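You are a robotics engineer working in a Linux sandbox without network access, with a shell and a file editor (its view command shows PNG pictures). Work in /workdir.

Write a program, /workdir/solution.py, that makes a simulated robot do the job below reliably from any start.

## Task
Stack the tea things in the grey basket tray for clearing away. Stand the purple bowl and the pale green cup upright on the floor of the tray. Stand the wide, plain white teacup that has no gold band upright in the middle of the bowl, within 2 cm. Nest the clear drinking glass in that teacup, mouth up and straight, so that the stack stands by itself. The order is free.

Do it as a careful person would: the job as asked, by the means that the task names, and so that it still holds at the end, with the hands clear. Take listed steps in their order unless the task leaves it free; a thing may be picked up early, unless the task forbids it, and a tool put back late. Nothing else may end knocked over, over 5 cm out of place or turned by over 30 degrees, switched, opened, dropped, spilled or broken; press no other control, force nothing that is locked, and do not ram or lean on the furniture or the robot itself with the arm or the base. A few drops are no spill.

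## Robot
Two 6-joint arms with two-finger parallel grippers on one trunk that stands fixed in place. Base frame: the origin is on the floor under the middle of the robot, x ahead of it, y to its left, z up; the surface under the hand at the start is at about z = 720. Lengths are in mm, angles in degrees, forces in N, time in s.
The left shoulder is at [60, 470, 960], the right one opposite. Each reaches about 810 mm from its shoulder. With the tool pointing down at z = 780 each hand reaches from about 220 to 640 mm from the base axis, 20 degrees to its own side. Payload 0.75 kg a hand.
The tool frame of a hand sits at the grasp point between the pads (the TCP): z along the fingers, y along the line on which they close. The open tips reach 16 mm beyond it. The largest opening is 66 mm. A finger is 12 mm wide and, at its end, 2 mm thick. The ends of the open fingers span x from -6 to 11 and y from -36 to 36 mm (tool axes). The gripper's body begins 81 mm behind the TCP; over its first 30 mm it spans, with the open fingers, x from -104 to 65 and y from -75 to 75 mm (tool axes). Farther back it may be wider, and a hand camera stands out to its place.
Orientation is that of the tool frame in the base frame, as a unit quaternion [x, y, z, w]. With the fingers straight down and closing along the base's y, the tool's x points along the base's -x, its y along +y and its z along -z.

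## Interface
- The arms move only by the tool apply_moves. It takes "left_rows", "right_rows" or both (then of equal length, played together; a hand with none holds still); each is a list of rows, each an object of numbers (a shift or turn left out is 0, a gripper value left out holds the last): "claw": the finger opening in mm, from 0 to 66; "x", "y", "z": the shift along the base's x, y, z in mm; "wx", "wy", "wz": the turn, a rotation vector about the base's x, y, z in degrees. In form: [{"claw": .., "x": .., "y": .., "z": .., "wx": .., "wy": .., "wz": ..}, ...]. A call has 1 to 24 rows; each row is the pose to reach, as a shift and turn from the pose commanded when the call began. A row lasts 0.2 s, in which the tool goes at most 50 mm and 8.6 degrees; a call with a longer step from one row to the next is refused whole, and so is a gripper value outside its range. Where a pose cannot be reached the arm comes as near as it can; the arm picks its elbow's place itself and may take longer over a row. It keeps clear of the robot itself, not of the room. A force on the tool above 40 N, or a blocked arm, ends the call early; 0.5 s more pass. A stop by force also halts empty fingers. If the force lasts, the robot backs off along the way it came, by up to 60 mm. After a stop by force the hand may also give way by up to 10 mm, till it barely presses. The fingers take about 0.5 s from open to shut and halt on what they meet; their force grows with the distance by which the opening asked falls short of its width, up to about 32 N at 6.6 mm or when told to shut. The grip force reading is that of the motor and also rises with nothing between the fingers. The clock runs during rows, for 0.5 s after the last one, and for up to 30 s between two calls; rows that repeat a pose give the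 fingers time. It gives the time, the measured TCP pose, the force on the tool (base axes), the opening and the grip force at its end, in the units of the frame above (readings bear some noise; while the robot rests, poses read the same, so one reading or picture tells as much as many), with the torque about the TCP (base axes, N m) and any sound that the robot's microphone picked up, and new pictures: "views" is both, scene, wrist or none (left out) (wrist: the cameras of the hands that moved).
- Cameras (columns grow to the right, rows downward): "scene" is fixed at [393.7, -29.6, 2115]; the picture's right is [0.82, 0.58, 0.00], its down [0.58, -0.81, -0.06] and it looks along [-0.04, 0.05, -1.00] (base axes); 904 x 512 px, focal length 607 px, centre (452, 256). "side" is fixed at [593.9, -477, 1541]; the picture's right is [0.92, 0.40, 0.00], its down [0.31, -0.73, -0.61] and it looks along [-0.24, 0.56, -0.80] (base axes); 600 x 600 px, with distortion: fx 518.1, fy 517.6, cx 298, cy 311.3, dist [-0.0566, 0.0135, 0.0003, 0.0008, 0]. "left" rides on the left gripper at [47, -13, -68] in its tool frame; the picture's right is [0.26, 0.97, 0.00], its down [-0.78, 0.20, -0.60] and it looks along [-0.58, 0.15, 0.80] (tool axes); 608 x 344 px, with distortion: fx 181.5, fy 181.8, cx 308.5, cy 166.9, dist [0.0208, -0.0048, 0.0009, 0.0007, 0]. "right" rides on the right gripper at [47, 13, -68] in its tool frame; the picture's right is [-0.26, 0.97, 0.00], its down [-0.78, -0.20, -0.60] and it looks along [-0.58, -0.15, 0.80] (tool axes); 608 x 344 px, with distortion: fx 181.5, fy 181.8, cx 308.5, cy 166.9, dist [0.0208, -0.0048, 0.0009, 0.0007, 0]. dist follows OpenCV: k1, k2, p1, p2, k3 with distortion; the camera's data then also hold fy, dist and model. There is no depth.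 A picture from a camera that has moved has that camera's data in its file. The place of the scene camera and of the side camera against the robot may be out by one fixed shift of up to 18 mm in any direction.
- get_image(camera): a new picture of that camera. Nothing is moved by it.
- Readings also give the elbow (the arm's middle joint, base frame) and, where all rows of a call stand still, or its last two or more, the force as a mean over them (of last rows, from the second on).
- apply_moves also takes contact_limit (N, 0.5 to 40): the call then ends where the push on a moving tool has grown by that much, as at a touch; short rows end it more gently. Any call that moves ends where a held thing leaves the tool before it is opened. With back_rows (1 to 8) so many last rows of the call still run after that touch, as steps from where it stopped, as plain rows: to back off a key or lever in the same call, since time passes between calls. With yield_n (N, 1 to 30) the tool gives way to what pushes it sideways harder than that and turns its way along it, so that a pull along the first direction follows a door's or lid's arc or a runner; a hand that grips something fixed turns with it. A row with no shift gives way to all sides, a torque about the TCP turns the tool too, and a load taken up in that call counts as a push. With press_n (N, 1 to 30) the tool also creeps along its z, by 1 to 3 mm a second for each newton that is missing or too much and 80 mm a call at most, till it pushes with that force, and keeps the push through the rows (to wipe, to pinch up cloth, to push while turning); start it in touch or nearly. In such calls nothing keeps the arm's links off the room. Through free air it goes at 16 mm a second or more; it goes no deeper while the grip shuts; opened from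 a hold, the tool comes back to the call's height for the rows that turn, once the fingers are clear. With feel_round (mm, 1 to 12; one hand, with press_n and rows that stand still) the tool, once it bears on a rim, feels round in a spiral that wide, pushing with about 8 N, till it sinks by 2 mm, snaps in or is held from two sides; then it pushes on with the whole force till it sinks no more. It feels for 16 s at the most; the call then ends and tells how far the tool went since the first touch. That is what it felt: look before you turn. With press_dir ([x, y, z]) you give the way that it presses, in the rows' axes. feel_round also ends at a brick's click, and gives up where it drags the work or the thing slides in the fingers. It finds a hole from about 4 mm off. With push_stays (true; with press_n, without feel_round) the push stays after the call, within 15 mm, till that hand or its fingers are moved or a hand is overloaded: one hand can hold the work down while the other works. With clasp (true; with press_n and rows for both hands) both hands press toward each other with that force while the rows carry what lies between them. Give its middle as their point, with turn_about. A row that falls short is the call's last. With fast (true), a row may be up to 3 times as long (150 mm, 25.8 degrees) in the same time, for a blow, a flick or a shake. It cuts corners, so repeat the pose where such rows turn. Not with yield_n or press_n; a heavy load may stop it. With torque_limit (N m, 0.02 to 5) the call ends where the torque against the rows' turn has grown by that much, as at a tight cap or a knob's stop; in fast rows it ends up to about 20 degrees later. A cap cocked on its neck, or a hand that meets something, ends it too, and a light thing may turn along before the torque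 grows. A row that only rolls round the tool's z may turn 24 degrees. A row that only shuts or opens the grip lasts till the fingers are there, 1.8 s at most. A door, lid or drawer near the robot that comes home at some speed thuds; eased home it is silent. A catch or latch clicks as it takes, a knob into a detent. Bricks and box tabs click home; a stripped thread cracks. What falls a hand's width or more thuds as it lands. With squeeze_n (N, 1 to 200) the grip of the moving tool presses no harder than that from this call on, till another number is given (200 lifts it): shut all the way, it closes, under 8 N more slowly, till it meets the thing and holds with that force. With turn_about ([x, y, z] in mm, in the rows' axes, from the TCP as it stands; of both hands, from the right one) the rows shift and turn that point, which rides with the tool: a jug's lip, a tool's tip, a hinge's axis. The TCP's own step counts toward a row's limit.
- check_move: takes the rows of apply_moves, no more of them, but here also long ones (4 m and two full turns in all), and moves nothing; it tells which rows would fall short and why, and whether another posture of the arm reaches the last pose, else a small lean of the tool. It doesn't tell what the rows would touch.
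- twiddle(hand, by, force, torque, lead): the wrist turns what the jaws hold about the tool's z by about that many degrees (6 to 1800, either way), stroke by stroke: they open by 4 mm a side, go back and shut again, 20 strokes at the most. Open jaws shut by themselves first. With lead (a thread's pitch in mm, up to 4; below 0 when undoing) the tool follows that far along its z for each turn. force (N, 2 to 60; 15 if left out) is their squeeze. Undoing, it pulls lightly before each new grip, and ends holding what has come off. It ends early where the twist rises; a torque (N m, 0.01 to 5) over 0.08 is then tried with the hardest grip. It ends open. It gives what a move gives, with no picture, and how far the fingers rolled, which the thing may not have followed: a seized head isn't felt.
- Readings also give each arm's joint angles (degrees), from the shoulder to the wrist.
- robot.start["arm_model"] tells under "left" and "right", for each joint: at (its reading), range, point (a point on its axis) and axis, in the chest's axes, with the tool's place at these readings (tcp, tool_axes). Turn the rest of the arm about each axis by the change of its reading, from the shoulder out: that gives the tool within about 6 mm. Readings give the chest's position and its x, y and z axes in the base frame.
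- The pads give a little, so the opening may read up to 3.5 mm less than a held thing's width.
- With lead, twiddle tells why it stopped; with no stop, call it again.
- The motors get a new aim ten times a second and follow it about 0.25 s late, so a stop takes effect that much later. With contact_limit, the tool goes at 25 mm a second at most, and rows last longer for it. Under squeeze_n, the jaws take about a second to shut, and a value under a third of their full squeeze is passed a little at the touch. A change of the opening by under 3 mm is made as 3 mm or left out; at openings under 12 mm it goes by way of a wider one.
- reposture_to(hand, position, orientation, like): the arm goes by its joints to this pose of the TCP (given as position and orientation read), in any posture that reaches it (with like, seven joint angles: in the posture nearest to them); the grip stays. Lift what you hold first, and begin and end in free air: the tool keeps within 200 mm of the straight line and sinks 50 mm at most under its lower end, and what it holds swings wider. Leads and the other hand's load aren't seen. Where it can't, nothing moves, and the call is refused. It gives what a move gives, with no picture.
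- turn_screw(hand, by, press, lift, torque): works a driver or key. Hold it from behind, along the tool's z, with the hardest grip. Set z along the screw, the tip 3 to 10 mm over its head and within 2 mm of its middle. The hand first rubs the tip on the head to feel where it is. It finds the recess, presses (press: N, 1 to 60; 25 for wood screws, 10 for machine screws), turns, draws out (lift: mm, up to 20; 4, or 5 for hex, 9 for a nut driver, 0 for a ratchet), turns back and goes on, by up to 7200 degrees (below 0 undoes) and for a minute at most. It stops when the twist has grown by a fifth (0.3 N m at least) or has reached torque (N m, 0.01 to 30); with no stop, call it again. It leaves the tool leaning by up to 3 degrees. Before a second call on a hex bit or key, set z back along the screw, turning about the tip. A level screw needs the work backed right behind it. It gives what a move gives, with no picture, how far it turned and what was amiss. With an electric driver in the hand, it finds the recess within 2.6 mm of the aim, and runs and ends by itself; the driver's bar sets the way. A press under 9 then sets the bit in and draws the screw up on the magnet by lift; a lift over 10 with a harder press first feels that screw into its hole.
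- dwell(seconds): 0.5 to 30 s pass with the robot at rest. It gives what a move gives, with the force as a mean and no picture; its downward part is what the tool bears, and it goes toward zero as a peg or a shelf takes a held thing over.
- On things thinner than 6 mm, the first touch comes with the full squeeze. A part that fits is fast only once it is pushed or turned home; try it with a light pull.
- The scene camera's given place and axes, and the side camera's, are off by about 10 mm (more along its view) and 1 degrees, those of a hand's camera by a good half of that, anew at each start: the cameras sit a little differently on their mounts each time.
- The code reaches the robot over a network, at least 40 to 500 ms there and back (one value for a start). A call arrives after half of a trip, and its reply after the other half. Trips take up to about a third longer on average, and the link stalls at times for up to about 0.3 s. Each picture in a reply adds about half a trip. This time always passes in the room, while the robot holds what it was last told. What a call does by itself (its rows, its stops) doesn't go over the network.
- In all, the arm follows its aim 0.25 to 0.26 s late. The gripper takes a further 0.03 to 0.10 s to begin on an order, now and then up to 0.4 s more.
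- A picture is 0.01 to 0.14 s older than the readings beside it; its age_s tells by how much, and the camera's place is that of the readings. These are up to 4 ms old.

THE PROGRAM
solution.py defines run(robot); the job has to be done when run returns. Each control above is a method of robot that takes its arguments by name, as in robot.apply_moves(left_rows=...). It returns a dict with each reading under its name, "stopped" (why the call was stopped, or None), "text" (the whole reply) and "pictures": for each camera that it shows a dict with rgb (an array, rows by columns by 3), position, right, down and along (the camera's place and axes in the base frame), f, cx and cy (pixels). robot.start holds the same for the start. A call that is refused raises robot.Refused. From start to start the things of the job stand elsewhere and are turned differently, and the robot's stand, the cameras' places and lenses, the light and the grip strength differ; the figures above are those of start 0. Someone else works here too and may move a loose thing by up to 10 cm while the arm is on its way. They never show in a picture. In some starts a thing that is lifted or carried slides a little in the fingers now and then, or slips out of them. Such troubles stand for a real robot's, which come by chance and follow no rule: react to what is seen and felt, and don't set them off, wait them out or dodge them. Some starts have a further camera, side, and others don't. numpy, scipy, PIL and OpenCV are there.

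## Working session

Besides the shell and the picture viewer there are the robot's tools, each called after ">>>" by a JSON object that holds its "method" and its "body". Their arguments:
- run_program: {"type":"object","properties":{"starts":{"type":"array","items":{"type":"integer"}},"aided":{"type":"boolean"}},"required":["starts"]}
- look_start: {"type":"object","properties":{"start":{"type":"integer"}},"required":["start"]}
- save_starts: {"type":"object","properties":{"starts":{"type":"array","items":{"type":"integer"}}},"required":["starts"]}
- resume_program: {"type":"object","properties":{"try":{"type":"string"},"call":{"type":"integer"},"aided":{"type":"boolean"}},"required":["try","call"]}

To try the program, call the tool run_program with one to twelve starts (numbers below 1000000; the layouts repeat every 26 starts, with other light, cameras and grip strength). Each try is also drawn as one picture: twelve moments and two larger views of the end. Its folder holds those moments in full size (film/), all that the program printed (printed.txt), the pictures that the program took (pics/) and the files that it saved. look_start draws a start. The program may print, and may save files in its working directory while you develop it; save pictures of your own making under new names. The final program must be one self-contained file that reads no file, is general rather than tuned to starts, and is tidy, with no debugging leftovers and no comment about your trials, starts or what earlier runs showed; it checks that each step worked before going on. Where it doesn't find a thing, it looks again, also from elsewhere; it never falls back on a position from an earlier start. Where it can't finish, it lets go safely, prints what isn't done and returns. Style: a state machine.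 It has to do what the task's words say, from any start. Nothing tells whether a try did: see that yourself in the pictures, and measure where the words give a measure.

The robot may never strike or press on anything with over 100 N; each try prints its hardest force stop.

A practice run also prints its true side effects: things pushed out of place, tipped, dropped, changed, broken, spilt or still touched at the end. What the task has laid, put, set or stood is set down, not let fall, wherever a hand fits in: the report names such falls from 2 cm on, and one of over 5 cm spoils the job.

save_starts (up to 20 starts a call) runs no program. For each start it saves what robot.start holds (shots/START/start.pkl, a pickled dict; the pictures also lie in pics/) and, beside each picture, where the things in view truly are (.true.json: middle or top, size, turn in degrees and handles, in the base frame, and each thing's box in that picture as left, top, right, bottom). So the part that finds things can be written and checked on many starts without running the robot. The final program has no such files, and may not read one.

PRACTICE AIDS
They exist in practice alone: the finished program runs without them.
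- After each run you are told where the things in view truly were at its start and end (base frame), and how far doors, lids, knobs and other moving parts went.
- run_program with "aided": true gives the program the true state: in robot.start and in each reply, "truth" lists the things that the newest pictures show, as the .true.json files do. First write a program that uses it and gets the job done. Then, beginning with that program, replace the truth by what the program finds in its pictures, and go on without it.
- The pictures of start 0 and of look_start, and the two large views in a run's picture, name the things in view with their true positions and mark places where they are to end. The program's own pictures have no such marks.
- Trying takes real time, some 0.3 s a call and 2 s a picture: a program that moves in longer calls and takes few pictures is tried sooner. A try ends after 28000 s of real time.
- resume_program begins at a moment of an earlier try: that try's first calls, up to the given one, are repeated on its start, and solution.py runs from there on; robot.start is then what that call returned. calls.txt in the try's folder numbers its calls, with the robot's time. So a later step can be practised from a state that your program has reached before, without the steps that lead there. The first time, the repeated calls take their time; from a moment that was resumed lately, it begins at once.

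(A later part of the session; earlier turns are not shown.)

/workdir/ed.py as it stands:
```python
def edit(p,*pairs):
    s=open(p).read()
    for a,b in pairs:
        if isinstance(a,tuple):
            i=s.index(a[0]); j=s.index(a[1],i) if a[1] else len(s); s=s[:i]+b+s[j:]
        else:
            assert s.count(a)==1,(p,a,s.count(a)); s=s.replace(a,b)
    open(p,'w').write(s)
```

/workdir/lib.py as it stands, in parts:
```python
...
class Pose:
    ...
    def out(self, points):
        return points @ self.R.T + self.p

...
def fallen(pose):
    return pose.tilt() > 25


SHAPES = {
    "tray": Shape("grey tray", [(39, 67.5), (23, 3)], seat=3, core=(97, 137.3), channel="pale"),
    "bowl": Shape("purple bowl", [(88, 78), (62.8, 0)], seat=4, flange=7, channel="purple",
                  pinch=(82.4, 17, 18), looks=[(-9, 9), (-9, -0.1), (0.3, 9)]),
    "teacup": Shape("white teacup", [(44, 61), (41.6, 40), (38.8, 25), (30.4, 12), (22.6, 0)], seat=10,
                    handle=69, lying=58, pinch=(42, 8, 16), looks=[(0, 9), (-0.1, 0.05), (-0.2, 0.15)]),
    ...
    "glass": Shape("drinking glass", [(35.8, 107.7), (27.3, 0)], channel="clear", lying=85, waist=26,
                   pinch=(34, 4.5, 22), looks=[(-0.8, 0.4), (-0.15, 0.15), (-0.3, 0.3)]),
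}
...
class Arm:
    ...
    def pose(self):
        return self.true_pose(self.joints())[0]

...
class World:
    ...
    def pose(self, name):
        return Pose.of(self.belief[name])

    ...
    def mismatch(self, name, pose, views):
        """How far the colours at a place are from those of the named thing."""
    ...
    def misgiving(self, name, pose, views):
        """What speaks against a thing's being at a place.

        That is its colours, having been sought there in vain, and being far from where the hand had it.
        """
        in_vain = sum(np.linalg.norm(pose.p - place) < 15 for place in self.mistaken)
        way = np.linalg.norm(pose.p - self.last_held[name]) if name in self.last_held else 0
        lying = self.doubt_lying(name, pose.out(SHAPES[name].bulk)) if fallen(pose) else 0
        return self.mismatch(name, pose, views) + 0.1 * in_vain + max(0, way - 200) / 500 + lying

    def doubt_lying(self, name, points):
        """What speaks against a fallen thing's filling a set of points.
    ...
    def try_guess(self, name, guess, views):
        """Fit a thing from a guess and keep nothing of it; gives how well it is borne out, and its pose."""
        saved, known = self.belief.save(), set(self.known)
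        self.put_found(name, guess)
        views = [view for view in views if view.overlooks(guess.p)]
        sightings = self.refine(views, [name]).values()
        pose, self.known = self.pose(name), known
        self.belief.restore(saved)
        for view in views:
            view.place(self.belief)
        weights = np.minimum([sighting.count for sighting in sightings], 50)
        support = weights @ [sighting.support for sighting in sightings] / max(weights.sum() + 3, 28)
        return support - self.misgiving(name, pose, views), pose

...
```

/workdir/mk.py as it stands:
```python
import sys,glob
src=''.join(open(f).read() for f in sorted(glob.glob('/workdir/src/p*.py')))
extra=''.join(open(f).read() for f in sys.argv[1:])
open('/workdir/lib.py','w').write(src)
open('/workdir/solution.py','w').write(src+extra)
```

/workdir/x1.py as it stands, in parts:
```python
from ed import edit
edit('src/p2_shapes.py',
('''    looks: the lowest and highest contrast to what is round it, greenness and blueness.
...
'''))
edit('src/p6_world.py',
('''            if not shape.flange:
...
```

```bash
cd /workdir && python3 - <<'E'
from ed import edit
edit('src/p2_shapes.py',("looks=[(-0.8, 0.4), (-0.15, 0.15)","looks=[(-0.8, 0.75), (-0.15, 0.15)"))
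edit('src/p6_world.py',
('''        That is its colours, having been sought there in vain, and being far from where the hand had it.
        """
        in_vain = sum(np.linalg.norm(pose.p - place) < 15 for place in self.mistaken)
        way = np.linalg.norm(pose.p - self.last_held[name]) if name in self.last_held else 0
        lying = self.doubt_lying(name, pose.out(SHAPES[name].bulk)) if fallen(pose) else 0
        return self.mismatch(name, pose, views) + 0.1 * in_vain + max(0, way - 200) / 500 + lying
''','''        That is its colours, having been sought there in vain, and lying far off.
        """
        in_vain = sum(np.linalg.norm(pose.p - place) < 15 for place in self.mistaken)
        lying = self.doubt_lying(name, pose.out(SHAPES[name].bulk)) if fallen(pose) else 0
        return self.mismatch(name, pose, views) + 0.1 * in_vain + self.straying(name, pose.p) / 500 + lying

    def straying(self, name, point):
        """How much too far a point is from where the hand last had a thing, or else from the tray."""
        if name in self.last_held:
            return max(0, np.linalg.norm(point - self.last_held[name]) - 200)
        return 0 if name == "tray" else max(0, np.linalg.norm(point - self.pose("tray").p) - 400)
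'''),
('''        support = weights @ [sighting.support for sighting in sightings] / max(weights.sum() + 3, 28)
''','''        fewest = 53 if SHAPES[name].clear and not fallen(pose) else 28
        support = weights @ [sighting.support for sighting in sightings] / max(weights.sum() + 3, fewest)
'''))
E
python3 mk.py devtools.py; awk 'length>115' lib.py
```

```text
(no output)
```

>>> {"method": "run_program", "body": {"starts": [142,200149,310150,420151,530152,640153,750154,860155,970156,180157,290158,400159], "aided": true}}

```text
start 142: the program ran to its end; ended at 280 s after 151 calls; force stops 0; side effects: none; picture: runs/041_start142/film.png
truly, at the start (base frame, mm): purple plastic bowl middle [360.0, 211.0, 760.0], turned -89.0 degrees; grey basket tray top [440.0, -50.0, 723.0], turned -90.0 degrees; gold-banded cup middle [435.0, -304.0, 755.0], turned -90.0 degrees; teacup middle [520.0, 178.0, 751.0], turned -90.0 degrees; purple tub top [360.0, 211.0, 724.0], turned -89.0 degrees; drinking glass middle [320.0, -290.0, 774.0], turned -90.0 degrees; teacup top [520.0, 190.0, 727.0], turned -90.0 degrees; grey basket tray middle [440.0, -50.0, 754.0], turned -90.0 degrees
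truly, at the end (base frame, mm): purple plastic bowl middle [380.0, -29.0, 763.0], turned 167.0 degrees; grey basket tray top [440.0, -50.0, 723.0], turned -90.0 degrees; gold-banded cup middle [519.0, -100.0, 758.0], turned 28.0 degrees; teacup middle [378.0, -38.0, 758.0], turned -132.0 degrees; purple tub top [380.0, -29.0, 727.0], turned 167.0 degrees; drinking glass middle [387.0, -29.0, 793.0], turned 22.0 degrees; teacup top [387.0, -29.0, 734.0], turned -132.0 degrees; pink tea box lid middle [520.0, -455.0, 765.0], turned 25.0 degrees; left zip lip middle [231.0, -645.0, 723.0], turned -86.0 degrees; pink tea box middle [520.0, -455.0, 743.0], turned 25.0 degrees; clear zip bag middle [298.0, -700.0, 727.0]; middle zip lip middle [235.0, -705.0, 723.0], turned -86.0 degrees; pink sugar box lid middle [565.0, -550.0, 765.0], turned 28.0 degrees; bag clip catch middle [505.0, -622.0, 725.0], turned to -0.0 degrees (shut 0.0, open 35.0); bag clip arm middle [482.0, -664.0, 725.0], turned to 0.0 degrees (shut 0.0, open 70.0); pink sugar box middle [565.0, -550.0, 743.0], turned 28.0 degrees
truly, parts that move: bag clip catch turns from 0 (shut) to 35 (open) degrees: -0 at the start, -0 to -0 on the way, -0 at the end; bag clip arm turns from 0 (shut) to 70 (open) degrees: 0 at the start, 0 to 0 on the way, 0 at the end

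start 200149: the program ran to its end; ended at 297 s after 154 calls; force stops 0; side effects: none; picture: runs/041_start200149/film.png
truly, at the start (base frame, mm): purple plastic bowl middle [329.0, 299.0, 760.0], turned 62.0 degrees; grey basket tray top [440.0, 0.0, 723.0], turned -90.0 degrees; gold-banded cup middle [435.0, -254.0, 755.0], turned -90.0 degrees; teacup middle [520.0, 228.0, 751.0], turned -90.0 degrees; purple tub top [329.0, 299.0, 724.0], turned 62.0 degrees; drinking glass middle [320.0, -240.0, 774.0], turned -90.0 degrees; teacup top [520.0, 240.0, 727.0], turned -90.0 degrees; grey basket tray middle [440.0, 0.0, 754.0], turned -90.0 degrees; small paper scrap middle [654.0, -23.0, 721.0], its own corners [[649.0, -12.0, 721.0], [649.0, -34.0, 721.0], [659.0, -34.0, 721.0], [659.0, -12.0, 720.0]], 100% lying open; pink tea box lid middle [520.0, -405.0, 765.0], turned 25.0 degrees; pink tea box middle [520.0, -405.0, 743.0], turned 25.0 degrees
truly, at the end (base frame, mm): purple plastic bowl middle [376.0, -6.0, 763.0], turned -73.0 degrees; grey basket tray top [440.0, 0.0, 723.0], turned -90.0 degrees; gold-banded cup middle [524.0, -48.0, 758.0], turned 46.0 degrees; teacup middle [377.0, -15.0, 758.0], turned -120.0 degrees; purple tub top [376.0, -6.0, 727.0], turned -73.0 degrees; drinking glass middle [384.0, -5.0, 793.0], turned -1.0 degrees; teacup top [383.0, -5.0, 734.0], turned -120.0 degrees; left zip lip middle [231.0, -595.0, 723.0], turned -86.0 degrees; pink tea box lid middle [520.0, -405.0, 765.0], turned 25.0 degrees; clear zip bag middle [298.0, -650.0, 727.0]; middle zip lip middle [235.0, -655.0, 723.0], turned -86.0 degrees; pink tea box middle [520.0, -405.0, 743.0], turned 25.0 degrees; pink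 sugar box lid middle [565.0, -500.0, 765.0], turned 28.0 degrees; bag clip catch middle [505.0, -572.0, 725.0], turned to -0.0 degrees (shut 0.0, open 35.0); bag clip arm middle [482.0, -614.0, 725.0], turned to 0.0 degrees (shut 0.0, open 70.0); right zip lip middle [239.0, -714.0, 723.0], turned -86.0 degrees
truly, parts that move: bag clip catch turns from 0 (shut) to 35 (open) degrees: -0 at the start, -0 to -0 on the way, -0 at the end; bag clip arm turns from 0 (shut) to 70 (open) degrees: 0 at the start, 0 to 0 on the way, 0 at the end

start 310150: the program ran to its end; ended at 317 s after 154 calls; force stops 0; side effects: none; picture: runs/041_start310150/film.png
truly, at the start (base frame, mm): purple plastic bowl middle [361.0, 234.0, 760.0], turned -96.0 degrees; grey basket tray top [449.0, -35.0, 723.0], turned 96.0 degrees; gold-banded cup middle [435.0, -254.0, 755.0], turned -90.0 degrees; teacup middle [520.0, 228.0, 751.0], turned -90.0 degrees; purple tub top [361.0, 234.0, 724.0], turned -96.0 degrees; drinking glass middle [320.0, -240.0, 774.0], turned -90.0 degrees; teacup top [520.0, 240.0, 727.0], turned -90.0 degrees; grey basket tray middle [449.0, -35.0, 754.0], turned 96.0 degrees; pink tea box lid middle [520.0, -405.0, 765.0], turned 25.0 degrees; pink tea box middle [520.0, -405.0, 743.0], turned 25.0 degrees; small paper scrap middle [654.0, -23.0, 721.0], its own corners [[649.0, -12.0, 721.0], [649.0, -34.0, 721.0], [659.0, -34.0, 721.0], [659.0, -12.0, 720.0]], 100% lying open
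truly, at the end (base frame, mm): purple plastic bowl middle [381.0, -18.0, 763.0], turned -113.0 degrees; grey basket tray top [449.0, -35.0, 723.0], turned 96.0 degrees; gold-banded cup middle [517.0, -73.0, 758.0], turned 90.0 degrees; teacup middle [383.0, -29.0, 758.0], turned -120.0 degrees; purple tub top [381.0, -18.0, 727.0], turned -113.0 degrees; drinking glass middle [389.0, -18.0, 793.0], turned -30.0 degrees; teacup top [389.0, -18.0, 734.0], turned -120.0 degrees; left zip lip middle [231.0, -595.0, 723.0], turned -86.0 degrees; clear zip bag middle [298.0, -650.0, 727.0]; pink tea box lid middle [520.0, -405.0, 765.0], turned 25.0 degrees; middle zip lip middle [235.0, -655.0, 723.0], turned -86.0 degrees; pink tea box middle [520.0, -405.0, 743.0], turned 25.0 degrees; pink sugar box lid middle [565.0, -500.0, 765.0], turned 28.0 degrees; bag clip arm middle [482.0, -614.0, 725.0], turned to 0.0 degrees (shut 0.0, open 70.0); right zip lip middle [239.0, -714.0, 723.0], turned -86.0 degrees; yellow bag clip middle [483.0, -619.0, 725.0], turned 62.0 degrees
truly, parts that move: bag clip arm turns from 0 (shut) to 70 (open) degrees: 0 at the start, 0 to 0 on the way, 0 at the end; bag clip catch turns from 0 (shut) to 35 (open) degrees: -0 at the start, -0 to -0 on the way, -0 at the end

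start 420151: the program ran to its end; ended at 294 s after 154 calls; force stops 0; side effects: none; picture: runs/041_start420151/film.png
truly, at the start (base frame, mm): purple plastic bowl middle [312.0, 361.0, 760.0], turned 114.0 degrees; grey basket tray top [402.0, 52.0, 723.0], turned 91.0 degrees; gold-banded cup middle [435.0, -204.0, 755.0], turned -90.0 degrees; teacup middle [520.0, 278.0, 751.0], turned -90.0 degrees; purple tub top [312.0, 361.0, 724.0], turned 114.0 degrees; drinking glass middle [320.0, -190.0, 774.0], turned -90.0 degrees; teacup top [520.0, 290.0, 727.0], turned -90.0 degrees; grey basket tray middle [402.0, 52.0, 754.0], turned 91.0 degrees; paper napkin middle [627.0, 454.0, 725.0], its own corners [[582.0, 507.0, 724.0], [599.0, 390.0, 725.0], [672.0, 400.0, 725.0], [656.0, 517.0, 725.0]], 100% lying open; paper napkin middle [630.0, 457.0, 724.0], its own corners [[587.0, 512.0, 724.0], [599.0, 394.0, 724.0], [673.0, 402.0, 724.0], [660.0, 519.0, 724.0]], 100% lying open; paper napkin middle [636.0, 449.0, 724.0], its own corners [[599.0, 508.0, 724.0], [599.0, 390.0, 724.0], [673.0, 390.0, 724.0], [673.0, 508.0, 724.0]], 100% lying open; pink tea box lid middle [520.0, -355.0, 765.0], turned 25.0 degrees; small paper scrap middle [654.0, 27.0, 721.0], its own corners [[649.0, 38.0, 721.0], [649.0, 16.0, 721.0], [659.0, 16.0, 721.0], [659.0, 38.0, 720.0]], 100% lying open; pink tea box middle [520.0, -355.0, 743.0], turned 25.0 degrees
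truly, at the end (base frame, mm): purple plastic bowl middle [339.0, 33.0, 763.0], turned 115.0 degrees; grey basket tray top [402.0, 52.0, 723.0], turned 91.0 degrees; gold-banded cup middle [490.0, -10.0, 758.0], turned 14.0 degrees; teacup middle [342.0, 24.0, 758.0], turned -117.0 degrees; purple tub top [339.0, 33.0, 727.0], turned 115.0 degrees; drinking glass middle [347.0, 35.0, 793.0], turned -34.0 degrees; teacup top [348.0, 35.0, 734.0], turned -117.0 degrees; left zip lip middle [231.0, -545.0, 723.0], turned -86.0 degrees; clear zip bag middle [298.0, -600.0, 727.0]; middle zip lip middle [235.0, -605.0, 723.0], turned -86.0 degrees; pink tea box lid middle [520.0, -355.0, 765.0], turned 25.0 degrees; right zip lip middle [239.0, -664.0, 723.0], turned -86.0 degrees; bag clip arm middle [482.0, -563.0, 725.0], turned to 0.0 degrees (shut 0.0, open 70.0); bag clip catch middle [505.0, -522.0, 725.0], turned to -0.0 degrees (shut 0.0, open 35.0); yellow bag clip middle [483.0, -569.0, 725.0], turned 62.0 degrees; pink sugar box lid middle [565.0, -450.0, 765.0], turned 28.0 degrees
truly, parts that move: bag clip arm turns from 0 (shut) to 70 (open) degrees: 0 at the start, 0 to 0 on the way, 0 at the end; bag clip catch turns from 0 (shut) to 35 (open) degrees: -0 at the start, -0 to -0 on the way, -0 at the end

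start 530152: the program ran to its end; ended at 312 s after 151 calls; force stops 0; side effects: none; picture: runs/041_start530152/film.png
truly, at the start (base frame, mm): purple plastic bowl middle [360.0, 211.0, 760.0], turned -89.0 degrees; grey basket tray top [440.0, -50.0, 723.0], turned -90.0 degrees; gold-banded cup middle [435.0, -304.0, 755.0], turned -90.0 degrees; teacup middle [520.0, 178.0, 751.0], turned -90.0 degrees; purple tub top [360.0, 211.0, 724.0], turned -89.0 degrees; drinking glass middle [320.0, -290.0, 774.0], turned -90.0 degrees; teacup top [520.0, 190.0, 727.0], turned -90.0 degrees; grey basket tray middle [440.0, -50.0, 754.0], turned -90.0 degrees
truly, at the end (base frame, mm): purple plastic bowl middle [377.0, -30.0, 763.0], turned 166.0 degrees; grey basket tray top [440.0, -50.0, 723.0], turned -90.0 degrees; gold-banded cup middle [520.0, -105.0, 758.0], turned 15.0 degrees; teacup middle [377.0, -38.0, 758.0], turned -133.0 degrees; purple tub top [377.0, -30.0, 727.0], turned 166.0 degrees; drinking glass middle [385.0, -28.0, 793.0], turned 12.0 degrees; teacup top [385.0, -29.0, 734.0], turned -133.0 degrees; pink tea box lid middle [520.0, -455.0, 765.0], turned 25.0 degrees; left zip lip middle [231.0, -645.0, 723.0], turned -86.0 degrees; pink tea box middle [520.0, -455.0, 743.0], turned 25.0 degrees; clear zip bag middle [298.0, -700.0, 727.0]; middle zip lip middle [235.0, -705.0, 723.0], turned -86.0 degrees; pink sugar box lid middle [565.0, -550.0, 765.0], turned 28.0 degrees; bag clip catch middle [505.0, -622.0, 725.0], turned to -0.0 degrees (shut 0.0, open 35.0); bag clip arm middle [482.0, -663.0, 725.0], turned to 0.0 degrees (shut 0.0, open 70.0); pink sugar box middle [565.0, -550.0, 743.0], turned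 28.0 degrees
truly, parts that move: bag clip catch turns from 0 (shut) to 35 (open) degrees: -0 at the start, -0 to -0 on the way, -0 at the end; bag clip arm turns from 0 (shut) to 70 (open) degrees: 0 at the start, 0 to 0 on the way, 0 at the end

start 640153: the program ran to its end; ended at 290 s after 152 calls; force stops 0; side effects: none; picture: runs/041_start640153/film.png
truly, at the start (base frame, mm): purple plastic bowl middle [319.0, 280.0, 760.0], turned -168.0 degrees; grey basket tray top [453.0, -52.0, 723.0], turned 93.0 degrees; gold-banded cup middle [435.0, -304.0, 755.0], turned -90.0 degrees; teacup middle [520.0, 178.0, 751.0], turned -90.0 degrees; purple tub top [319.0, 280.0, 724.0], turned -168.0 degrees; drinking glass middle [320.0, -290.0, 774.0], turned -90.0 degrees; teacup top [520.0, 190.0, 727.0], turned -90.0 degrees; grey basket tray middle [453.0, -52.0, 754.0], turned 93.0 degrees; small paper scrap middle [654.0, -73.0, 721.0], its own corners [[649.0, -62.0, 721.0], [649.0, -84.0, 721.0], [659.0, -84.0, 721.0], [659.0, -62.0, 720.0]], 100% lying open; pink tea box lid middle [520.0, -455.0, 765.0], turned 25.0 degrees
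truly, at the end (base frame, mm): purple plastic bowl middle [386.0, -31.0, 763.0], turned 71.0 degrees; grey basket tray top [453.0, -52.0, 723.0], turned 93.0 degrees; gold-banded cup middle [527.0, -100.0, 758.0], turned 36.0 degrees; teacup middle [382.0, -39.0, 758.0], turned -146.0 degrees; purple tub top [386.0, -31.0, 727.0], turned 71.0 degrees; drinking glass middle [393.0, -31.0, 793.0], turned 22.0 degrees; teacup top [392.0, -32.0, 734.0], turned -146.0 degrees; left zip lip middle [231.0, -645.0, 723.0], turned -86.0 degrees; pink tea box lid middle [520.0, -455.0, 765.0], turned 25.0 degrees; pink tea box middle [520.0, -455.0, 743.0], turned 25.0 degrees; clear zip bag middle [298.0, -700.0, 727.0]; middle zip lip middle [235.0, -705.0, 723.0], turned -86.0 degrees; pink sugar box lid middle [565.0, -550.0, 765.0], turned 28.0 degrees; bag clip arm middle [482.0, -664.0, 725.0], turned to 0.0 degrees (shut 0.0, open 70.0); pink sugar box middle [565.0, -550.0, 743.0], turned 28.0 degrees; yellow bag clip middle [483.0, -669.0, 725.0], turned 62.0 degrees
truly, parts that move: bag clip catch turns from 0 (shut) to 35 (open) degrees: -0 at the start, -0 to -0 on the way, -0 at the end; bag clip arm turns from 0 (shut) to 70 (open) degrees: 0 at the start, 0 to 0 on the way, 0 at the end

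start 750154: the program ran to its end; ended at 286 s after 153 calls; force stops 0; side effects: none; picture: runs/041_start750154/film.png
truly, at the start (base frame, mm): purple plastic bowl middle [325.0, 306.0, 760.0], turned -28.0 degrees; grey basket tray top [440.0, 0.0, 723.0], turned -90.0 degrees; gold-banded cup middle [435.0, -254.0, 755.0], turned -90.0 degrees; teacup middle [520.0, 228.0, 751.0], turned -90.0 degrees; purple tub top [325.0, 306.0, 724.0], turned -28.0 degrees; drinking glass middle [320.0, -240.0, 774.0], turned -90.0 degrees; teacup top [520.0, 240.0, 727.0], turned -90.0 degrees; grey basket tray middle [440.0, 0.0, 754.0], turned -90.0 degrees; small paper scrap middle [654.0, -23.0, 721.0], its own corners [[649.0, -12.0, 721.0], [649.0, -34.0, 721.0], [659.0, -34.0, 721.0], [659.0, -12.0, 720.0]], 100% lying open; pink tea box lid middle [520.0, -405.0, 765.0], turned 25.0 degrees
truly, at the end (base frame, mm): purple plastic bowl middle [378.0, 2.0, 763.0], turned -161.0 degrees; grey basket tray top [440.0, 0.0, 723.0], turned -90.0 degrees; gold-banded cup middle [524.0, -47.0, 758.0], turned 46.0 degrees; teacup middle [378.0, -6.0, 758.0], turned -116.0 degrees; purple tub top [378.0, 2.0, 727.0], turned -161.0 degrees; drinking glass middle [384.0, 5.0, 793.0], turned 12.0 degrees; teacup top [384.0, 4.0, 734.0], turned -116.0 degrees; left zip lip middle [231.0, -595.0, 723.0], turned -86.0 degrees; pink tea box lid middle [520.0, -405.0, 765.0], turned 25.0 degrees; clear zip bag middle [298.0, -650.0, 727.0]; middle zip lip middle [235.0, -655.0, 723.0], turned -86.0 degrees; pink tea box middle [520.0, -405.0, 743.0], turned 25.0 degrees; pink sugar box lid middle [565.0, -500.0, 765.0], turned 28.0 degrees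; bag clip catch middle [505.0, -572.0, 725.0], turned to -0.0 degrees (shut 0.0, open 35.0); bag clip arm middle [482.0, -614.0, 725.0], turned to 0.0 degrees (shut 0.0, open 70.0); right zip lip middle [239.0, -714.0, 723.0], turned -86.0 degrees
truly, parts that move: bag clip catch turns from 0 (shut) to 35 (open) degrees: -0 at the start, -0 to -0 on the way, -0 at the end; bag clip arm turns from 0 (shut) to 70 (open) degrees: 0 at the start, 0 to 0 on the way, 0 at the end

start 860155: the program ran to its end; ended at 361 s after 174 calls; force stops 0; side effects: none; picture: runs/041_start860155/film.png
truly, at the start (base frame, mm): purple plastic bowl middle [324.0, 368.0, 760.0], turned -151.0 degrees; grey basket tray top [467.0, -37.0, 723.0], turned -91.0 degrees; gold-banded cup middle [435.0, -254.0, 755.0], turned -90.0 degrees; teacup middle [520.0, 228.0, 751.0], turned -90.0 degrees; purple tub top [324.0, 368.0, 724.0], turned -151.0 degrees; drinking glass middle [320.0, -240.0, 774.0], turned -90.0 degrees; teacup top [520.0, 240.0, 727.0], turned -90.0 degrees; grey basket tray middle [467.0, -37.0, 754.0], turned -91.0 degrees; paper napkin middle [627.0, 403.0, 725.0], its own corners [[582.0, 457.0, 724.0], [599.0, 340.0, 725.0], [672.0, 350.0, 725.0], [656.0, 467.0, 725.0]], 100% lying open; paper napkin middle [630.0, 407.0, 724.0], its own corners [[587.0, 461.0, 724.0], [599.0, 344.0, 724.0], [673.0, 352.0, 724.0], [661.0, 469.0, 724.0]], 100% lying open; paper napkin middle [636.0, 399.0, 724.0], its own corners [[600.0, 458.0, 724.0], [599.0, 340.0, 724.0], [673.0, 340.0, 724.0], [674.0, 458.0, 724.0]], 100% lying open
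truly, at the end (base frame, mm): purple plastic bowl middle [405.0, -16.0, 763.0], turned 60.0 degrees; grey basket tray top [468.0, -35.0, 723.0], turned -92.0 degrees; gold-banded cup middle [532.0, -84.0, 758.0], turned 72.0 degrees; teacup middle [400.0, -24.0, 758.0], turned -147.0 degrees; purple tub top [405.0, -16.0, 727.0], turned 60.0 degrees; drinking glass middle [411.0, -17.0, 793.0], turned -24.0 degrees; teacup top [410.0, -17.0, 734.0], turned -147.0 degrees; left zip lip middle [231.0, -595.0, 723.0], turned -86.0 degrees; pink tea box lid middle [520.0, -405.0, 765.0], turned 25.0 degrees; clear zip bag middle [298.0, -650.0, 727.0]; middle zip lip middle [235.0, -655.0, 723.0], turned -86.0 degrees; pink tea box middle [520.0, -405.0, 743.0], turned 25.0 degrees; pink sugar box lid middle [565.0, -500.0, 765.0], turned 28.0 degrees; bag clip catch middle [505.0, -572.0, 725.0], turned to -0.0 degrees (shut 0.0, open 35.0); bag clip arm middle [482.0, -614.0, 725.0], turned to 0.0 degrees (shut 0.0, open 70.0); right zip lip middle [239.0, -714.0, 723.0], turned -86.0 degrees
truly, parts that move: bag clip catch turns from 0 (shut) to 35 (open) degrees: -0 at the start, -0 to -0 on the way, -0 at the end; bag clip arm turns from 0 (shut) to 70 (open) degrees: 0 at the start, 0 to 0 on the way, 0 at the end
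carry: the right arm was stopped: stopped in row 10 (right hand): the held thing left the tool; the commanded pose is now the measured one

start 970156: the program ran to its end; ended at 350 s after 170 calls; force stops 0; side effects: none; picture: runs/041_start970156/film.png
truly, at the start (base frame, mm): purple plastic bowl middle [282.0, 353.0, 760.0], turned -127.0 degrees; grey basket tray top [403.0, -18.0, 723.0], turned -85.0 degrees; gold-banded cup middle [435.0, -254.0, 755.0], turned -90.0 degrees; teacup middle [520.0, 228.0, 751.0], turned -90.0 degrees; purple tub top [282.0, 353.0, 724.0], turned -127.0 degrees; drinking glass middle [320.0, -240.0, 774.0], turned -90.0 degrees; teacup top [520.0, 240.0, 727.0], turned -90.0 degrees; grey basket tray middle [403.0, -18.0, 754.0], turned -85.0 degrees; small paper scrap middle [654.0, -23.0, 721.0], its own corners [[649.0, -12.0, 721.0], [649.0, -34.0, 721.0], [659.0, -34.0, 721.0], [659.0, -12.0, 720.0]], 100% lying open; paper napkin middle [627.0, 403.0, 725.0], its own corners [[582.0, 457.0, 724.0], [599.0, 340.0, 725.0], [672.0, 350.0, 725.0], [656.0, 467.0, 725.0]], 100% lying open; paper napkin middle [630.0, 407.0, 724.0], its own corners [[587.0, 461.0, 724.0], [599.0, 344.0, 724.0], [673.0, 352.0, 724.0], [661.0, 469.0, 724.0]], 100% lying open; paper napkin middle [636.0, 399.0, 724.0], its own corners [[600.0, 458.0, 724.0], [599.0, 340.0, 724.0], [673.0, 340.0, 724.0], [674.0, 458.0, 724.0]], 100% lying open; pink tea box lid middle [520.0, -405.0, 765.0], turned 25.0 degrees; pink tea box middle [520.0, -405.0, 743.0], turned 25.0 degrees
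truly, at the end (base frame, mm): purple plastic bowl middle [341.0, -7.0, 763.0], turned -114.0 degrees; grey basket tray top [403.0, -18.0, 723.0], turned -85.0 degrees; gold-banded cup middle [490.0, -59.0, 758.0], turned 45.0 degrees; teacup middle [341.0, -16.0, 758.0], turned -116.0 degrees; purple tub top [341.0, -7.0, 727.0], turned -114.0 degrees; drinking glass middle [347.0, -5.0, 793.0], turned -20.0 degrees; teacup top [346.0, -5.0, 734.0], turned -116.0 degrees; left zip lip middle [231.0, -595.0, 723.0], turned -86.0 degrees; pink tea box lid middle [520.0, -405.0, 765.0], turned 25.0 degrees; clear zip bag middle [298.0, -650.0, 727.0]; middle zip lip middle [235.0, -655.0, 723.0], turned -86.0 degrees; pink tea box middle [520.0, -405.0, 743.0], turned 25.0 degrees; pink sugar box lid middle [565.0, -500.0, 765.0], turned 28.0 degrees; bag clip catch middle [505.0, -572.0, 725.0], turned to -0.0 degrees (shut 0.0, open 35.0); bag clip arm middle [482.0, -614.0, 725.0], turned to 0.0 degrees (shut 0.0, open 70.0); right zip lip middle [239.0, -714.0, 723.0], turned -86.0 degrees
truly, parts that move: bag clip catch turns from 0 (shut) to 35 (open) degrees: -0 at the start, -0 to -0 on the way, -0 at the end; bag clip arm turns from 0 (shut) to 70 (open) degrees: 0 at the start, 0 to 0 on the way, 0 at the end
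approach: the purple bowl is not where it was

start 180157: the program ran to its end; ended at 401 s after 175 calls; force stops 0; side effects: none; picture: runs/041_start180157/film.png
truly, at the start (base frame, mm): purple plastic bowl middle [340.0, 277.0, 760.0], turned -121.0 degrees; grey basket tray top [376.0, -15.0, 723.0], turned -94.0 degrees; gold-banded cup middle [435.0, -254.0, 755.0], turned -90.0 degrees; teacup middle [520.0, 228.0, 751.0], turned -90.0 degrees; purple tub top [340.0, 277.0, 724.0], turned -121.0 degrees; drinking glass middle [320.0, -240.0, 774.0], turned -90.0 degrees; teacup top [520.0, 240.0, 727.0], turned -90.0 degrees; grey basket tray middle [376.0, -15.0, 754.0], turned -94.0 degrees; paper napkin middle [627.0, 403.0, 725.0], its own corners [[582.0, 457.0, 724.0], [599.0, 340.0, 725.0], [672.0, 350.0, 725.0], [656.0, 467.0, 725.0]], 100% lying open; paper napkin middle [636.0, 399.0, 724.0], its own corners [[600.0, 458.0, 724.0], [599.0, 340.0, 724.0], [673.0, 340.0, 724.0], [674.0, 458.0, 724.0]], 100% lying open
truly, at the end (base frame, mm): purple plastic bowl middle [319.0, -4.0, 763.0], turned -121.0 degrees; grey basket tray top [376.0, -15.0, 723.0], turned -94.0 degrees; gold-banded cup middle [461.0, -70.0, 758.0], turned 44.0 degrees; teacup middle [318.0, -15.0, 758.0], turned -117.0 degrees; purple tub top [319.0, -4.0, 727.0], turned -121.0 degrees; drinking glass middle [324.0, -3.0, 793.0], turned -34.0 degrees; teacup top [323.0, -4.0, 734.0], turned -117.0 degrees; left zip lip middle [231.0, -595.0, 723.0], turned -86.0 degrees; clear zip bag middle [298.0, -650.0, 727.0]; pink tea box lid middle [520.0, -405.0, 765.0], turned 25.0 degrees; middle zip lip middle [235.0, -655.0, 723.0],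 turned -86.0 degrees; pink tea box middle [520.0, -405.0, 743.0], turned 25.0 degrees; pink sugar box lid middle [565.0, -500.0, 765.0], turned 28.0 degrees; right zip lip middle [239.0, -714.0, 723.0], turned -86.0 degrees; bag clip arm middle [482.0, -614.0, 725.0], turned to 0.0 degrees (shut 0.0, open 70.0); pink sugar box middle [565.0, -500.0, 743.0], turned 28.0 degrees
truly, parts that move: bag clip arm turns from 0 (shut) to 70 (open) degrees: 0 at the start, 0 to 0 on the way, 0 at the end; bag clip catch turns from 0 (shut) to 35 (open) degrees: -0 at the start, -0 to -0 on the way, -0 at the end
approach: the pale green cup is not where it was

start 290158: the program ran to its end; ended at 299 s after 152 calls; force stops 0; side effects: none; picture: runs/041_start290158/film.png
truly, at the start (base frame, mm): purple plastic bowl middle [320.0, 282.0, 760.0], turned -33.0 degrees; grey basket tray top [440.0, -50.0, 723.0], turned -90.0 degrees; gold-banded cup middle [435.0, -304.0, 755.0], turned -90.0 degrees; teacup middle [520.0, 178.0, 751.0], turned -90.0 degrees; purple tub top [320.0, 282.0, 724.0], turned -33.0 degrees; drinking glass middle [320.0, -290.0, 774.0], turned -90.0 degrees; teacup top [520.0, 190.0, 727.0], turned -90.0 degrees; grey basket tray middle [440.0, -50.0, 754.0], turned -90.0 degrees
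truly, at the end (base frame, mm): purple plastic bowl middle [379.0, -26.0, 763.0], turned -154.0 degrees; grey basket tray top [440.0, -50.0, 723.0], turned -90.0 degrees; gold-banded cup middle [520.0, -104.0, 758.0], turned 18.0 degrees; teacup middle [379.0, -35.0, 758.0], turned -131.0 degrees; purple tub top [379.0, -26.0, 727.0], turned -154.0 degrees; drinking glass middle [387.0, -26.0, 793.0], turned 20.0 degrees; teacup top [387.0, -26.0, 734.0], turned -131.0 degrees; pink tea box lid middle [520.0, -455.0, 765.0], turned 25.0 degrees; left zip lip middle [231.0, -645.0, 723.0], turned -86.0 degrees; pink tea box middle [520.0, -455.0, 743.0], turned 25.0 degrees; clear zip bag middle [298.0, -700.0, 727.0]; middle zip lip middle [235.0, -705.0, 723.0], turned -86.0 degrees; pink sugar box lid middle [565.0, -550.0, 765.0], turned 28.0 degrees; bag clip catch middle [505.0, -622.0, 725.0], turned to -0.0 degrees (shut 0.0, open 35.0); pink sugar box middle [565.0, -550.0, 743.0], turned 28.0 degrees; bag clip arm middle [482.0, -664.0, 725.0], turned to 0.0 degrees (shut 0.0, open 70.0)
truly, parts that move: bag clip catch turns from 0 (shut) to 35 (open) degrees: -0 at the start, -0 to -0 on the way, -0 at the end; bag clip arm turns from 0 (shut) to 70 (open) degrees: 0 at the start, 0 to 0 on the way, 0 at the end

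start 400159: the program ran to its end; ended at 288 s after 155 calls; force stops 0; side effects: none; picture: runs/041_start400159/film.png
truly, at the start (base frame, mm): purple plastic bowl middle [302.0, 379.0, 760.0], turned 95.0 degrees; grey basket tray top [440.0, 0.0, 723.0], turned -90.0 degrees; gold-banded cup middle [435.0, -254.0, 755.0], turned -90.0 degrees; teacup middle [520.0, 228.0, 751.0], turned -90.0 degrees; purple tub top [302.0, 379.0, 724.0], turned 95.0 degrees; drinking glass middle [320.0, -240.0, 774.0], turned -90.0 degrees; teacup top [520.0, 240.0, 727.0], turned -90.0 degrees; grey basket tray middle [440.0, 0.0, 754.0], turned -90.0 degrees; paper napkin middle [627.0, 404.0, 725.0], its own corners [[582.0, 457.0, 724.0], [599.0, 340.0, 725.0], [672.0, 350.0, 725.0], [656.0, 467.0, 725.0]], 100% lying open; paper napkin middle [630.0, 407.0, 724.0], its own corners [[587.0, 462.0, 724.0], [599.0, 344.0, 724.0], [673.0, 352.0, 724.0], [660.0, 469.0, 724.0]], 100% lying open; paper napkin middle [636.0, 399.0, 724.0], its own corners [[599.0, 458.0, 724.0], [599.0, 340.0, 724.0], [673.0, 340.0, 724.0], [673.0, 458.0, 724.0]], 100% lying open
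truly, at the end (base frame, mm): purple plastic bowl middle [376.0, 3.0, 763.0], turned -84.0 degrees; grey basket tray top [440.0, 0.0, 723.0], turned -90.0 degrees; gold-banded cup middle [518.0, -57.0, 758.0], turned 27.0 degrees; teacup middle [377.0, -6.0, 758.0], turned -118.0 degrees; purple tub top [376.0, 3.0, 727.0], turned -84.0 degrees; drinking glass middle [383.0, 5.0, 793.0], turned -1.0 degrees; teacup top [383.0, 4.0, 734.0], turned -118.0 degrees; left zip lip middle [231.0, -595.0, 723.0], turned -86.0 degrees; clear zip bag middle [298.0, -650.0, 727.0]; pink tea box lid middle [520.0, -405.0, 765.0], turned 25.0 degrees; middle zip lip middle [235.0, -655.0, 723.0], turned -86.0 degrees; pink tea box middle [520.0, -405.0, 743.0], turned 25.0 degrees; pink sugar box lid middle [565.0, -500.0, 765.0], turned 28.0 degrees; right zip lip middle [239.0, -714.0, 723.0], turned -86.0 degrees; bag clip arm middle [482.0, -613.0, 725.0], turned to 0.0 degrees (shut 0.0, open 70.0); yellow bag clip middle [483.0, -619.0, 725.0], turned 62.0 degrees
truly, parts that move: bag clip arm turns from 0 (shut) to 70 (open) degrees: 0 at the start, 0 to 0 on the way, 0 at the end; bag clip catch turns from 0 (shut) to 35 (open) degrees: -0 at the start, -0 to -0 on the way, -0 at the end
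```

```bash
cd /workdir && python3 rep.py 041; cp -r src old/src_041; grep -B14 -A42 TROUBLE runs/041_start860155/trace.txt | grep -v "fit#" | cut -c1-190
```

```text
041_start142 cal 10 0.96 low b 0.97 c 0.82 t 0.99 g 0.73 | axis 6 box 9 glass 1 tilt [0, 0, 0, 1] []
041_start180157 cal 11 0.68 low b 1.00 c 0.93 t 0.88 g 0.62 | axis 5 box 11 glass 1 tilt [0, 0, 0, 2] ['approach/cup moved 72']
041_start200149 cal 10 0.91 low b 0.99 c 0.82 t 0.98 g 0.68 | axis 7 box 9 glass 1 tilt [0, 0, 0, 1] []
041_start290158 cal 10 0.94 low b 0.90 c 0.87 t 1.00 g 0.71 | axis 8 box 9 glass 0 tilt [0, 0, 0, 1] []
041_start310150 cal 10 0.89 low b 0.97 c 0.83 t 0.97 g 0.52 | axis 8 box 11 glass 0 tilt [0, 0, 0, 0] []
041_start400159 cal 10 0.89 low b 0.92 c 0.89 t 0.97 g 0.62 | axis 7 box 9 glass 0 tilt [0, 0, 0, 1] []
041_start420151 cal 10 0.96 low b 1.00 c 0.86 t 0.98 g 0.64 | axis 9 box 9 glass 1 tilt [0, 0, 0, 2] []
041_start530152 cal 10 0.91 low b 0.92 c 0.84 t 0.98 g 0.69 | axis 9 box 8 glass 1 tilt [0, 0, 0, 1] []
041_start640153 cal 10 0.92 low b 0.98 c 0.87 t 0.97 g 0.62 | axis 6 box 9 glass 1 tilt [0, 0, 0, 2] []
041_start750154 cal 10 0.95 low b 0.99 c 0.85 t 0.97 g 0.70 | axis 6 box 8 glass 1 tilt [0, 0, 0, 1] []
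041_start860155 cal 10 0.93 low b 0.88 c 0.84 t 0.97 g 0.66 | axis 6 box 9 glass 1 tilt [0, 0, 0, 1] ['carry/glass moved 36']
041_start970156 cal 10 0.91 low b 0.97 c 0.88 t 1.00 g 0.60 | axis 6 box 9 glass 1 tilt [0, 0, 0, 1] ['approach/bowl moved 56']
128 == take glass cpu 18
129   move right [ 322.9 -207.9  805.5] v 8 err [-0.  -0.5  0.2  0.  -0.1 -0.2] F [3.5 4.  6.2] w 30.4 elb 112 j6 48 
130  at glass [ 320.3 -241.   719.8   -0.     0.1   -0. ] TRUE [ 320. -240.  720.] tilt 0 yaw -90.0
131  w 4.2 TRUE [ 320. -241.  720.] tilt 0 yaw -91.0
131 == lift glass cpu 18
132   move right [ 322.6 -209.8  829.7] v 7 err [ 0.2 -0.1 -1.7 -0.2  0.4 -0.1] F [ -2.   -1.2 -11.6] w 4.2 elb 111 j6 48 
133  held glass [ 1.3  0.5  1.2 -0.1 -0.8 -0.2] [ 320.8 -240.5  743.6   -0.1   -0.3   -0.2] TRUE [ 319. -240.  743.] tilt 0 yaw -91.0
133 == carry glass cpu 18
135   move right [ 323.1 -209.   914.9] v 14 err [-0.8  0.6 -4.1  0.2 -0.4  0.2] F [2.2 2.2 2.1] w 0.0 elb 106 j6 46 STOP stopped in row 10 (right hand): the held thing left the tool; the co
135 !! TROUBLE carry the right arm was stopped: stopped in row 10 (right hand): the held thing left the tool; the commanded pose is now the measured one
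135 == recover glass cpu 18
136   move right [ 322.6 -205.1  955.7] v 8 err [-2.1 -2.1 -9.2 -1.   0.8  0.1] F [ 1.4 -0.9 -9.5] w 0.0 elb 101 j6 46 
136 == retrace glass cpu 18
137   move right [ 327.3 -240.1  922.2] v 30 err [-0.  -0.5 -0.6 -0.3  0.  -0.2] F [1.3 2.5 4.5] w 52.0 elb 103 j6 35 
140   move right [ 346.1 -287.   936.4] v 30 err [-0.1  0.2  0.6  0.  -0.2 -0.1] F [12.2  8.5  0.2] w 52.0 elb 115 j6 -59 
141 == choose glass cpu 18
143   move right [ 270. -450. 1040.] v 30 err [-1.   0.2 -0.4 -0.  -0.5 -0.3] F [ 1.4  1.1 -9.9] w 52.0 elb 121 j6 5 
145   guess glass [ 317.5 -205.   720.     0.     0.     0. ] -> 0.63 [ 317.7 -204.5  718.6   -0.1    0.1    0. ]
145   guess glass [415.  -15.  737.1   0.    0.    0. ] -> 0.19 [410.9 -12.6 739.7  -4.1  -0.4  -0. ]
145   guess glass [ 346.2 -229.2  747.2  -50.   -68.8    0. ] -> 0.25 [ 342.6 -232.8  747.2  -59.4  -62.    -7.8]
145   guess glass [ 303.2 -287.   747.2  -84.5    8.9   -0. ] -> 0.31 [ 303.5 -290.1  747.2  -84.5    8.     0.6]
145   guess glass [ 344.7 -237.5  747.2  -63.2  -56.9    0. ] -> 0.25 [ 340.  -235.6  747.3  -63.8  -56.4   -0.5]
145   guess glass [ 303.2 -180.3  747.2   84.5    8.9    0. ] -> 0.29 [ 304.3 -178.6  747.2   84.7    6.8   -1.4]
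145   guess glass [ 351.8 -219.5  747.2  -34.6  -77.7   -0. ] -> 0.22 [ 352.7 -218.8  747.1  -36.5  -76.7   -1.4]
145  locate glass 4 True [ 317.7 -204.5  718.6   -0.1    0.1    0. ] TRUE [ 318. -204.  720.] tilt 0 yaw -83.0
145 == plan glass cpu 22
145  grip right [-21.1  24.5  85.7]  pitch -0
145 == approach glass cpu 22
146   move right [ 296.7 -179.8  895. ] v 30 err [ 0.6  0.  -0.6 -0.3  0.5  0.1] F [ -8.1 -11.5  -0.4] w 29.9 elb 108 j6 9 
147  at glass [ 318.  -204.8  717.8   -0.7    0.4    0. ] TRUE [ 318. -204.  720.] tilt 0 yaw -83.0
148   move right [ 294.4 -174.8  868.1] v 20 err [ 0.5 -1.3  0.1 -0.1 -0.1 -0.1] F [3.  1.  6.3] w 29.9 elb 109 j6 11 
149  at glass [ 317.6 -205.5  718.4   -0.3    0.2    0. ] TRUE [ 318. -204.  720.] tilt 0 yaw -83.0
150   move right [ 294.9 -178.4  842. ] v 20 err [ 0.3 -0.  -0.8 -0.1 -0.  -0. ] F [1.5 3.9 6.8] w 29.9 elb 112 j6 11 
151  at glass [ 317.4 -205.1  718.7   -0.3    0.1    0. ] TRUE [ 318. -204.  720.] tilt 0 yaw -83.0
151 == take glass cpu 23
152   move right [ 296.4 -180.2  804.3] v 8 err [ 0.2  0.7  0.4 -0.1  0.2 -0.1] F [0.5 4.4 6.1] w 29.9 elb 113 j6 12 
153  at glass [ 317.5 -205.1  718.9   -0.3    0.1    0. ] TRUE [ 318. -204.  720.] tilt 0 yaw -83.0
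```

```bash
cd /workdir && python3 mk.py devtools.py topple.py && cat noside.py && cat stage_t.py | head -50 && cat stageplan.py
```

```text
_run=run
def run(robot):
    robot.start['pictures'].pop('side',None)
    _run(robot)


# ---- practice only: stage a fallen thing by letting go of it
import glob as _glob
_plan={}
#PLAN
def _start_of(robot):
    key=tuple(np.round(robot.start['left_position'],0))
    return _KEYS.get(key)
_done=[False]
def _drop(job,when):
    case=_plan.get(_start_of(job.robot))
    if not case or _done[0] or case[0]!=job.name or case[1]!=when: return
    _done[0]=True; name,_,height,tilt,way=case[:5]
    h=job.hanging().upright()
    if when=='lift': h=h.at_height(TABLE_Z+height); job.bring(h,14)
    if len(case)>5: h=h.shifted(np.array(case[5],float)); job.bring(h,14)
    tool=h@job.held.inverse(); spoke=unit((h.p-tool.p)*[1,1,0]); axis=turn(UP*way)@np.cross(UP,spoke)
    if tilt:
        o=[Pose(tool.p,turn(sg*axis*tilt)@tool.R) for sg in ((1,-1) if abs(way)==90 else (1,))]
        job.arm.go(min(o,key=job.arm.strain),14)
    job.world.put(name,job.hanging())
    job.arm.grip(50); job.arm.back_off(25); job.arm.grip(0); tr('STAGED',case,REC[0].t(name))
    raise Trouble('staged drop')
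_lift,_carry=Job.lift,Job.carry
def lift(s):
    r=_lift(s); _drop(s,'lift'); return r
def carry(s):
    r=_carry(s); _drop(s,'carry'); return r
Job.lift,Job.carry=lift,carry
_KEYS={(308.0, 174.0, 1094.0): 55, (345.0, 236.0, 1011.0): 60, (362.0, 209.0, 1049.0): 3, (310.0, 172.0, 1074.0): 36, (372.0, 192.0, 1014.0): 58, (423.0, 302.0, 1052.0): 53, (323.0, 145.0, 1008.0): 59, (342.0, 242.0, 1028.0): 6, (388.0, 292.0, 1048.0): 62, (350.0, 230.0, 1079.0): 35, (304.0, 183.0, 1097.0): 2, (347.0, 233.0, 1059.0): 52, (383.0, 168.0, 968.0): 56, (376.0, 288.0, 1015.0): 61, (368.0, 292.0, 994.0): 34, (343.0, 240.0, 1054.0): 31, (378.0, 180.0, 992.0): 33, (354.0, 223.0, 1061.0): 29, (310.0, 172.0, 1050.0): 38, (323.0, 145.0, 1016.0): 7, (313.0, 165.0, 1040.0): 32, (353.0, 225.0, 1010.0): 4, (310.0, 171.0, 1056.0): 27, (340.0, 244.0, 1073.0): 1, (360.0, 214.0, 1042.0): 8, (373.0, 246.0, 1002.0): 5, (305.0, 181.0, 1096.0): 28, (396.0, 251.0, 1009.0): 26, (445.0, 286.0, 1004.0): 57, (358.0, 216.0, 995.0): 54, (334.0, 252.0, 1064.0): 37, (390.0, 238.0, 988.0): 30}
_plan={26:('teacup','lift',90,42,0),27:('teacup','lift',70,42,0),29:('teacup','lift',110,30,0),30:('cup','lift',50,42,0)}
```

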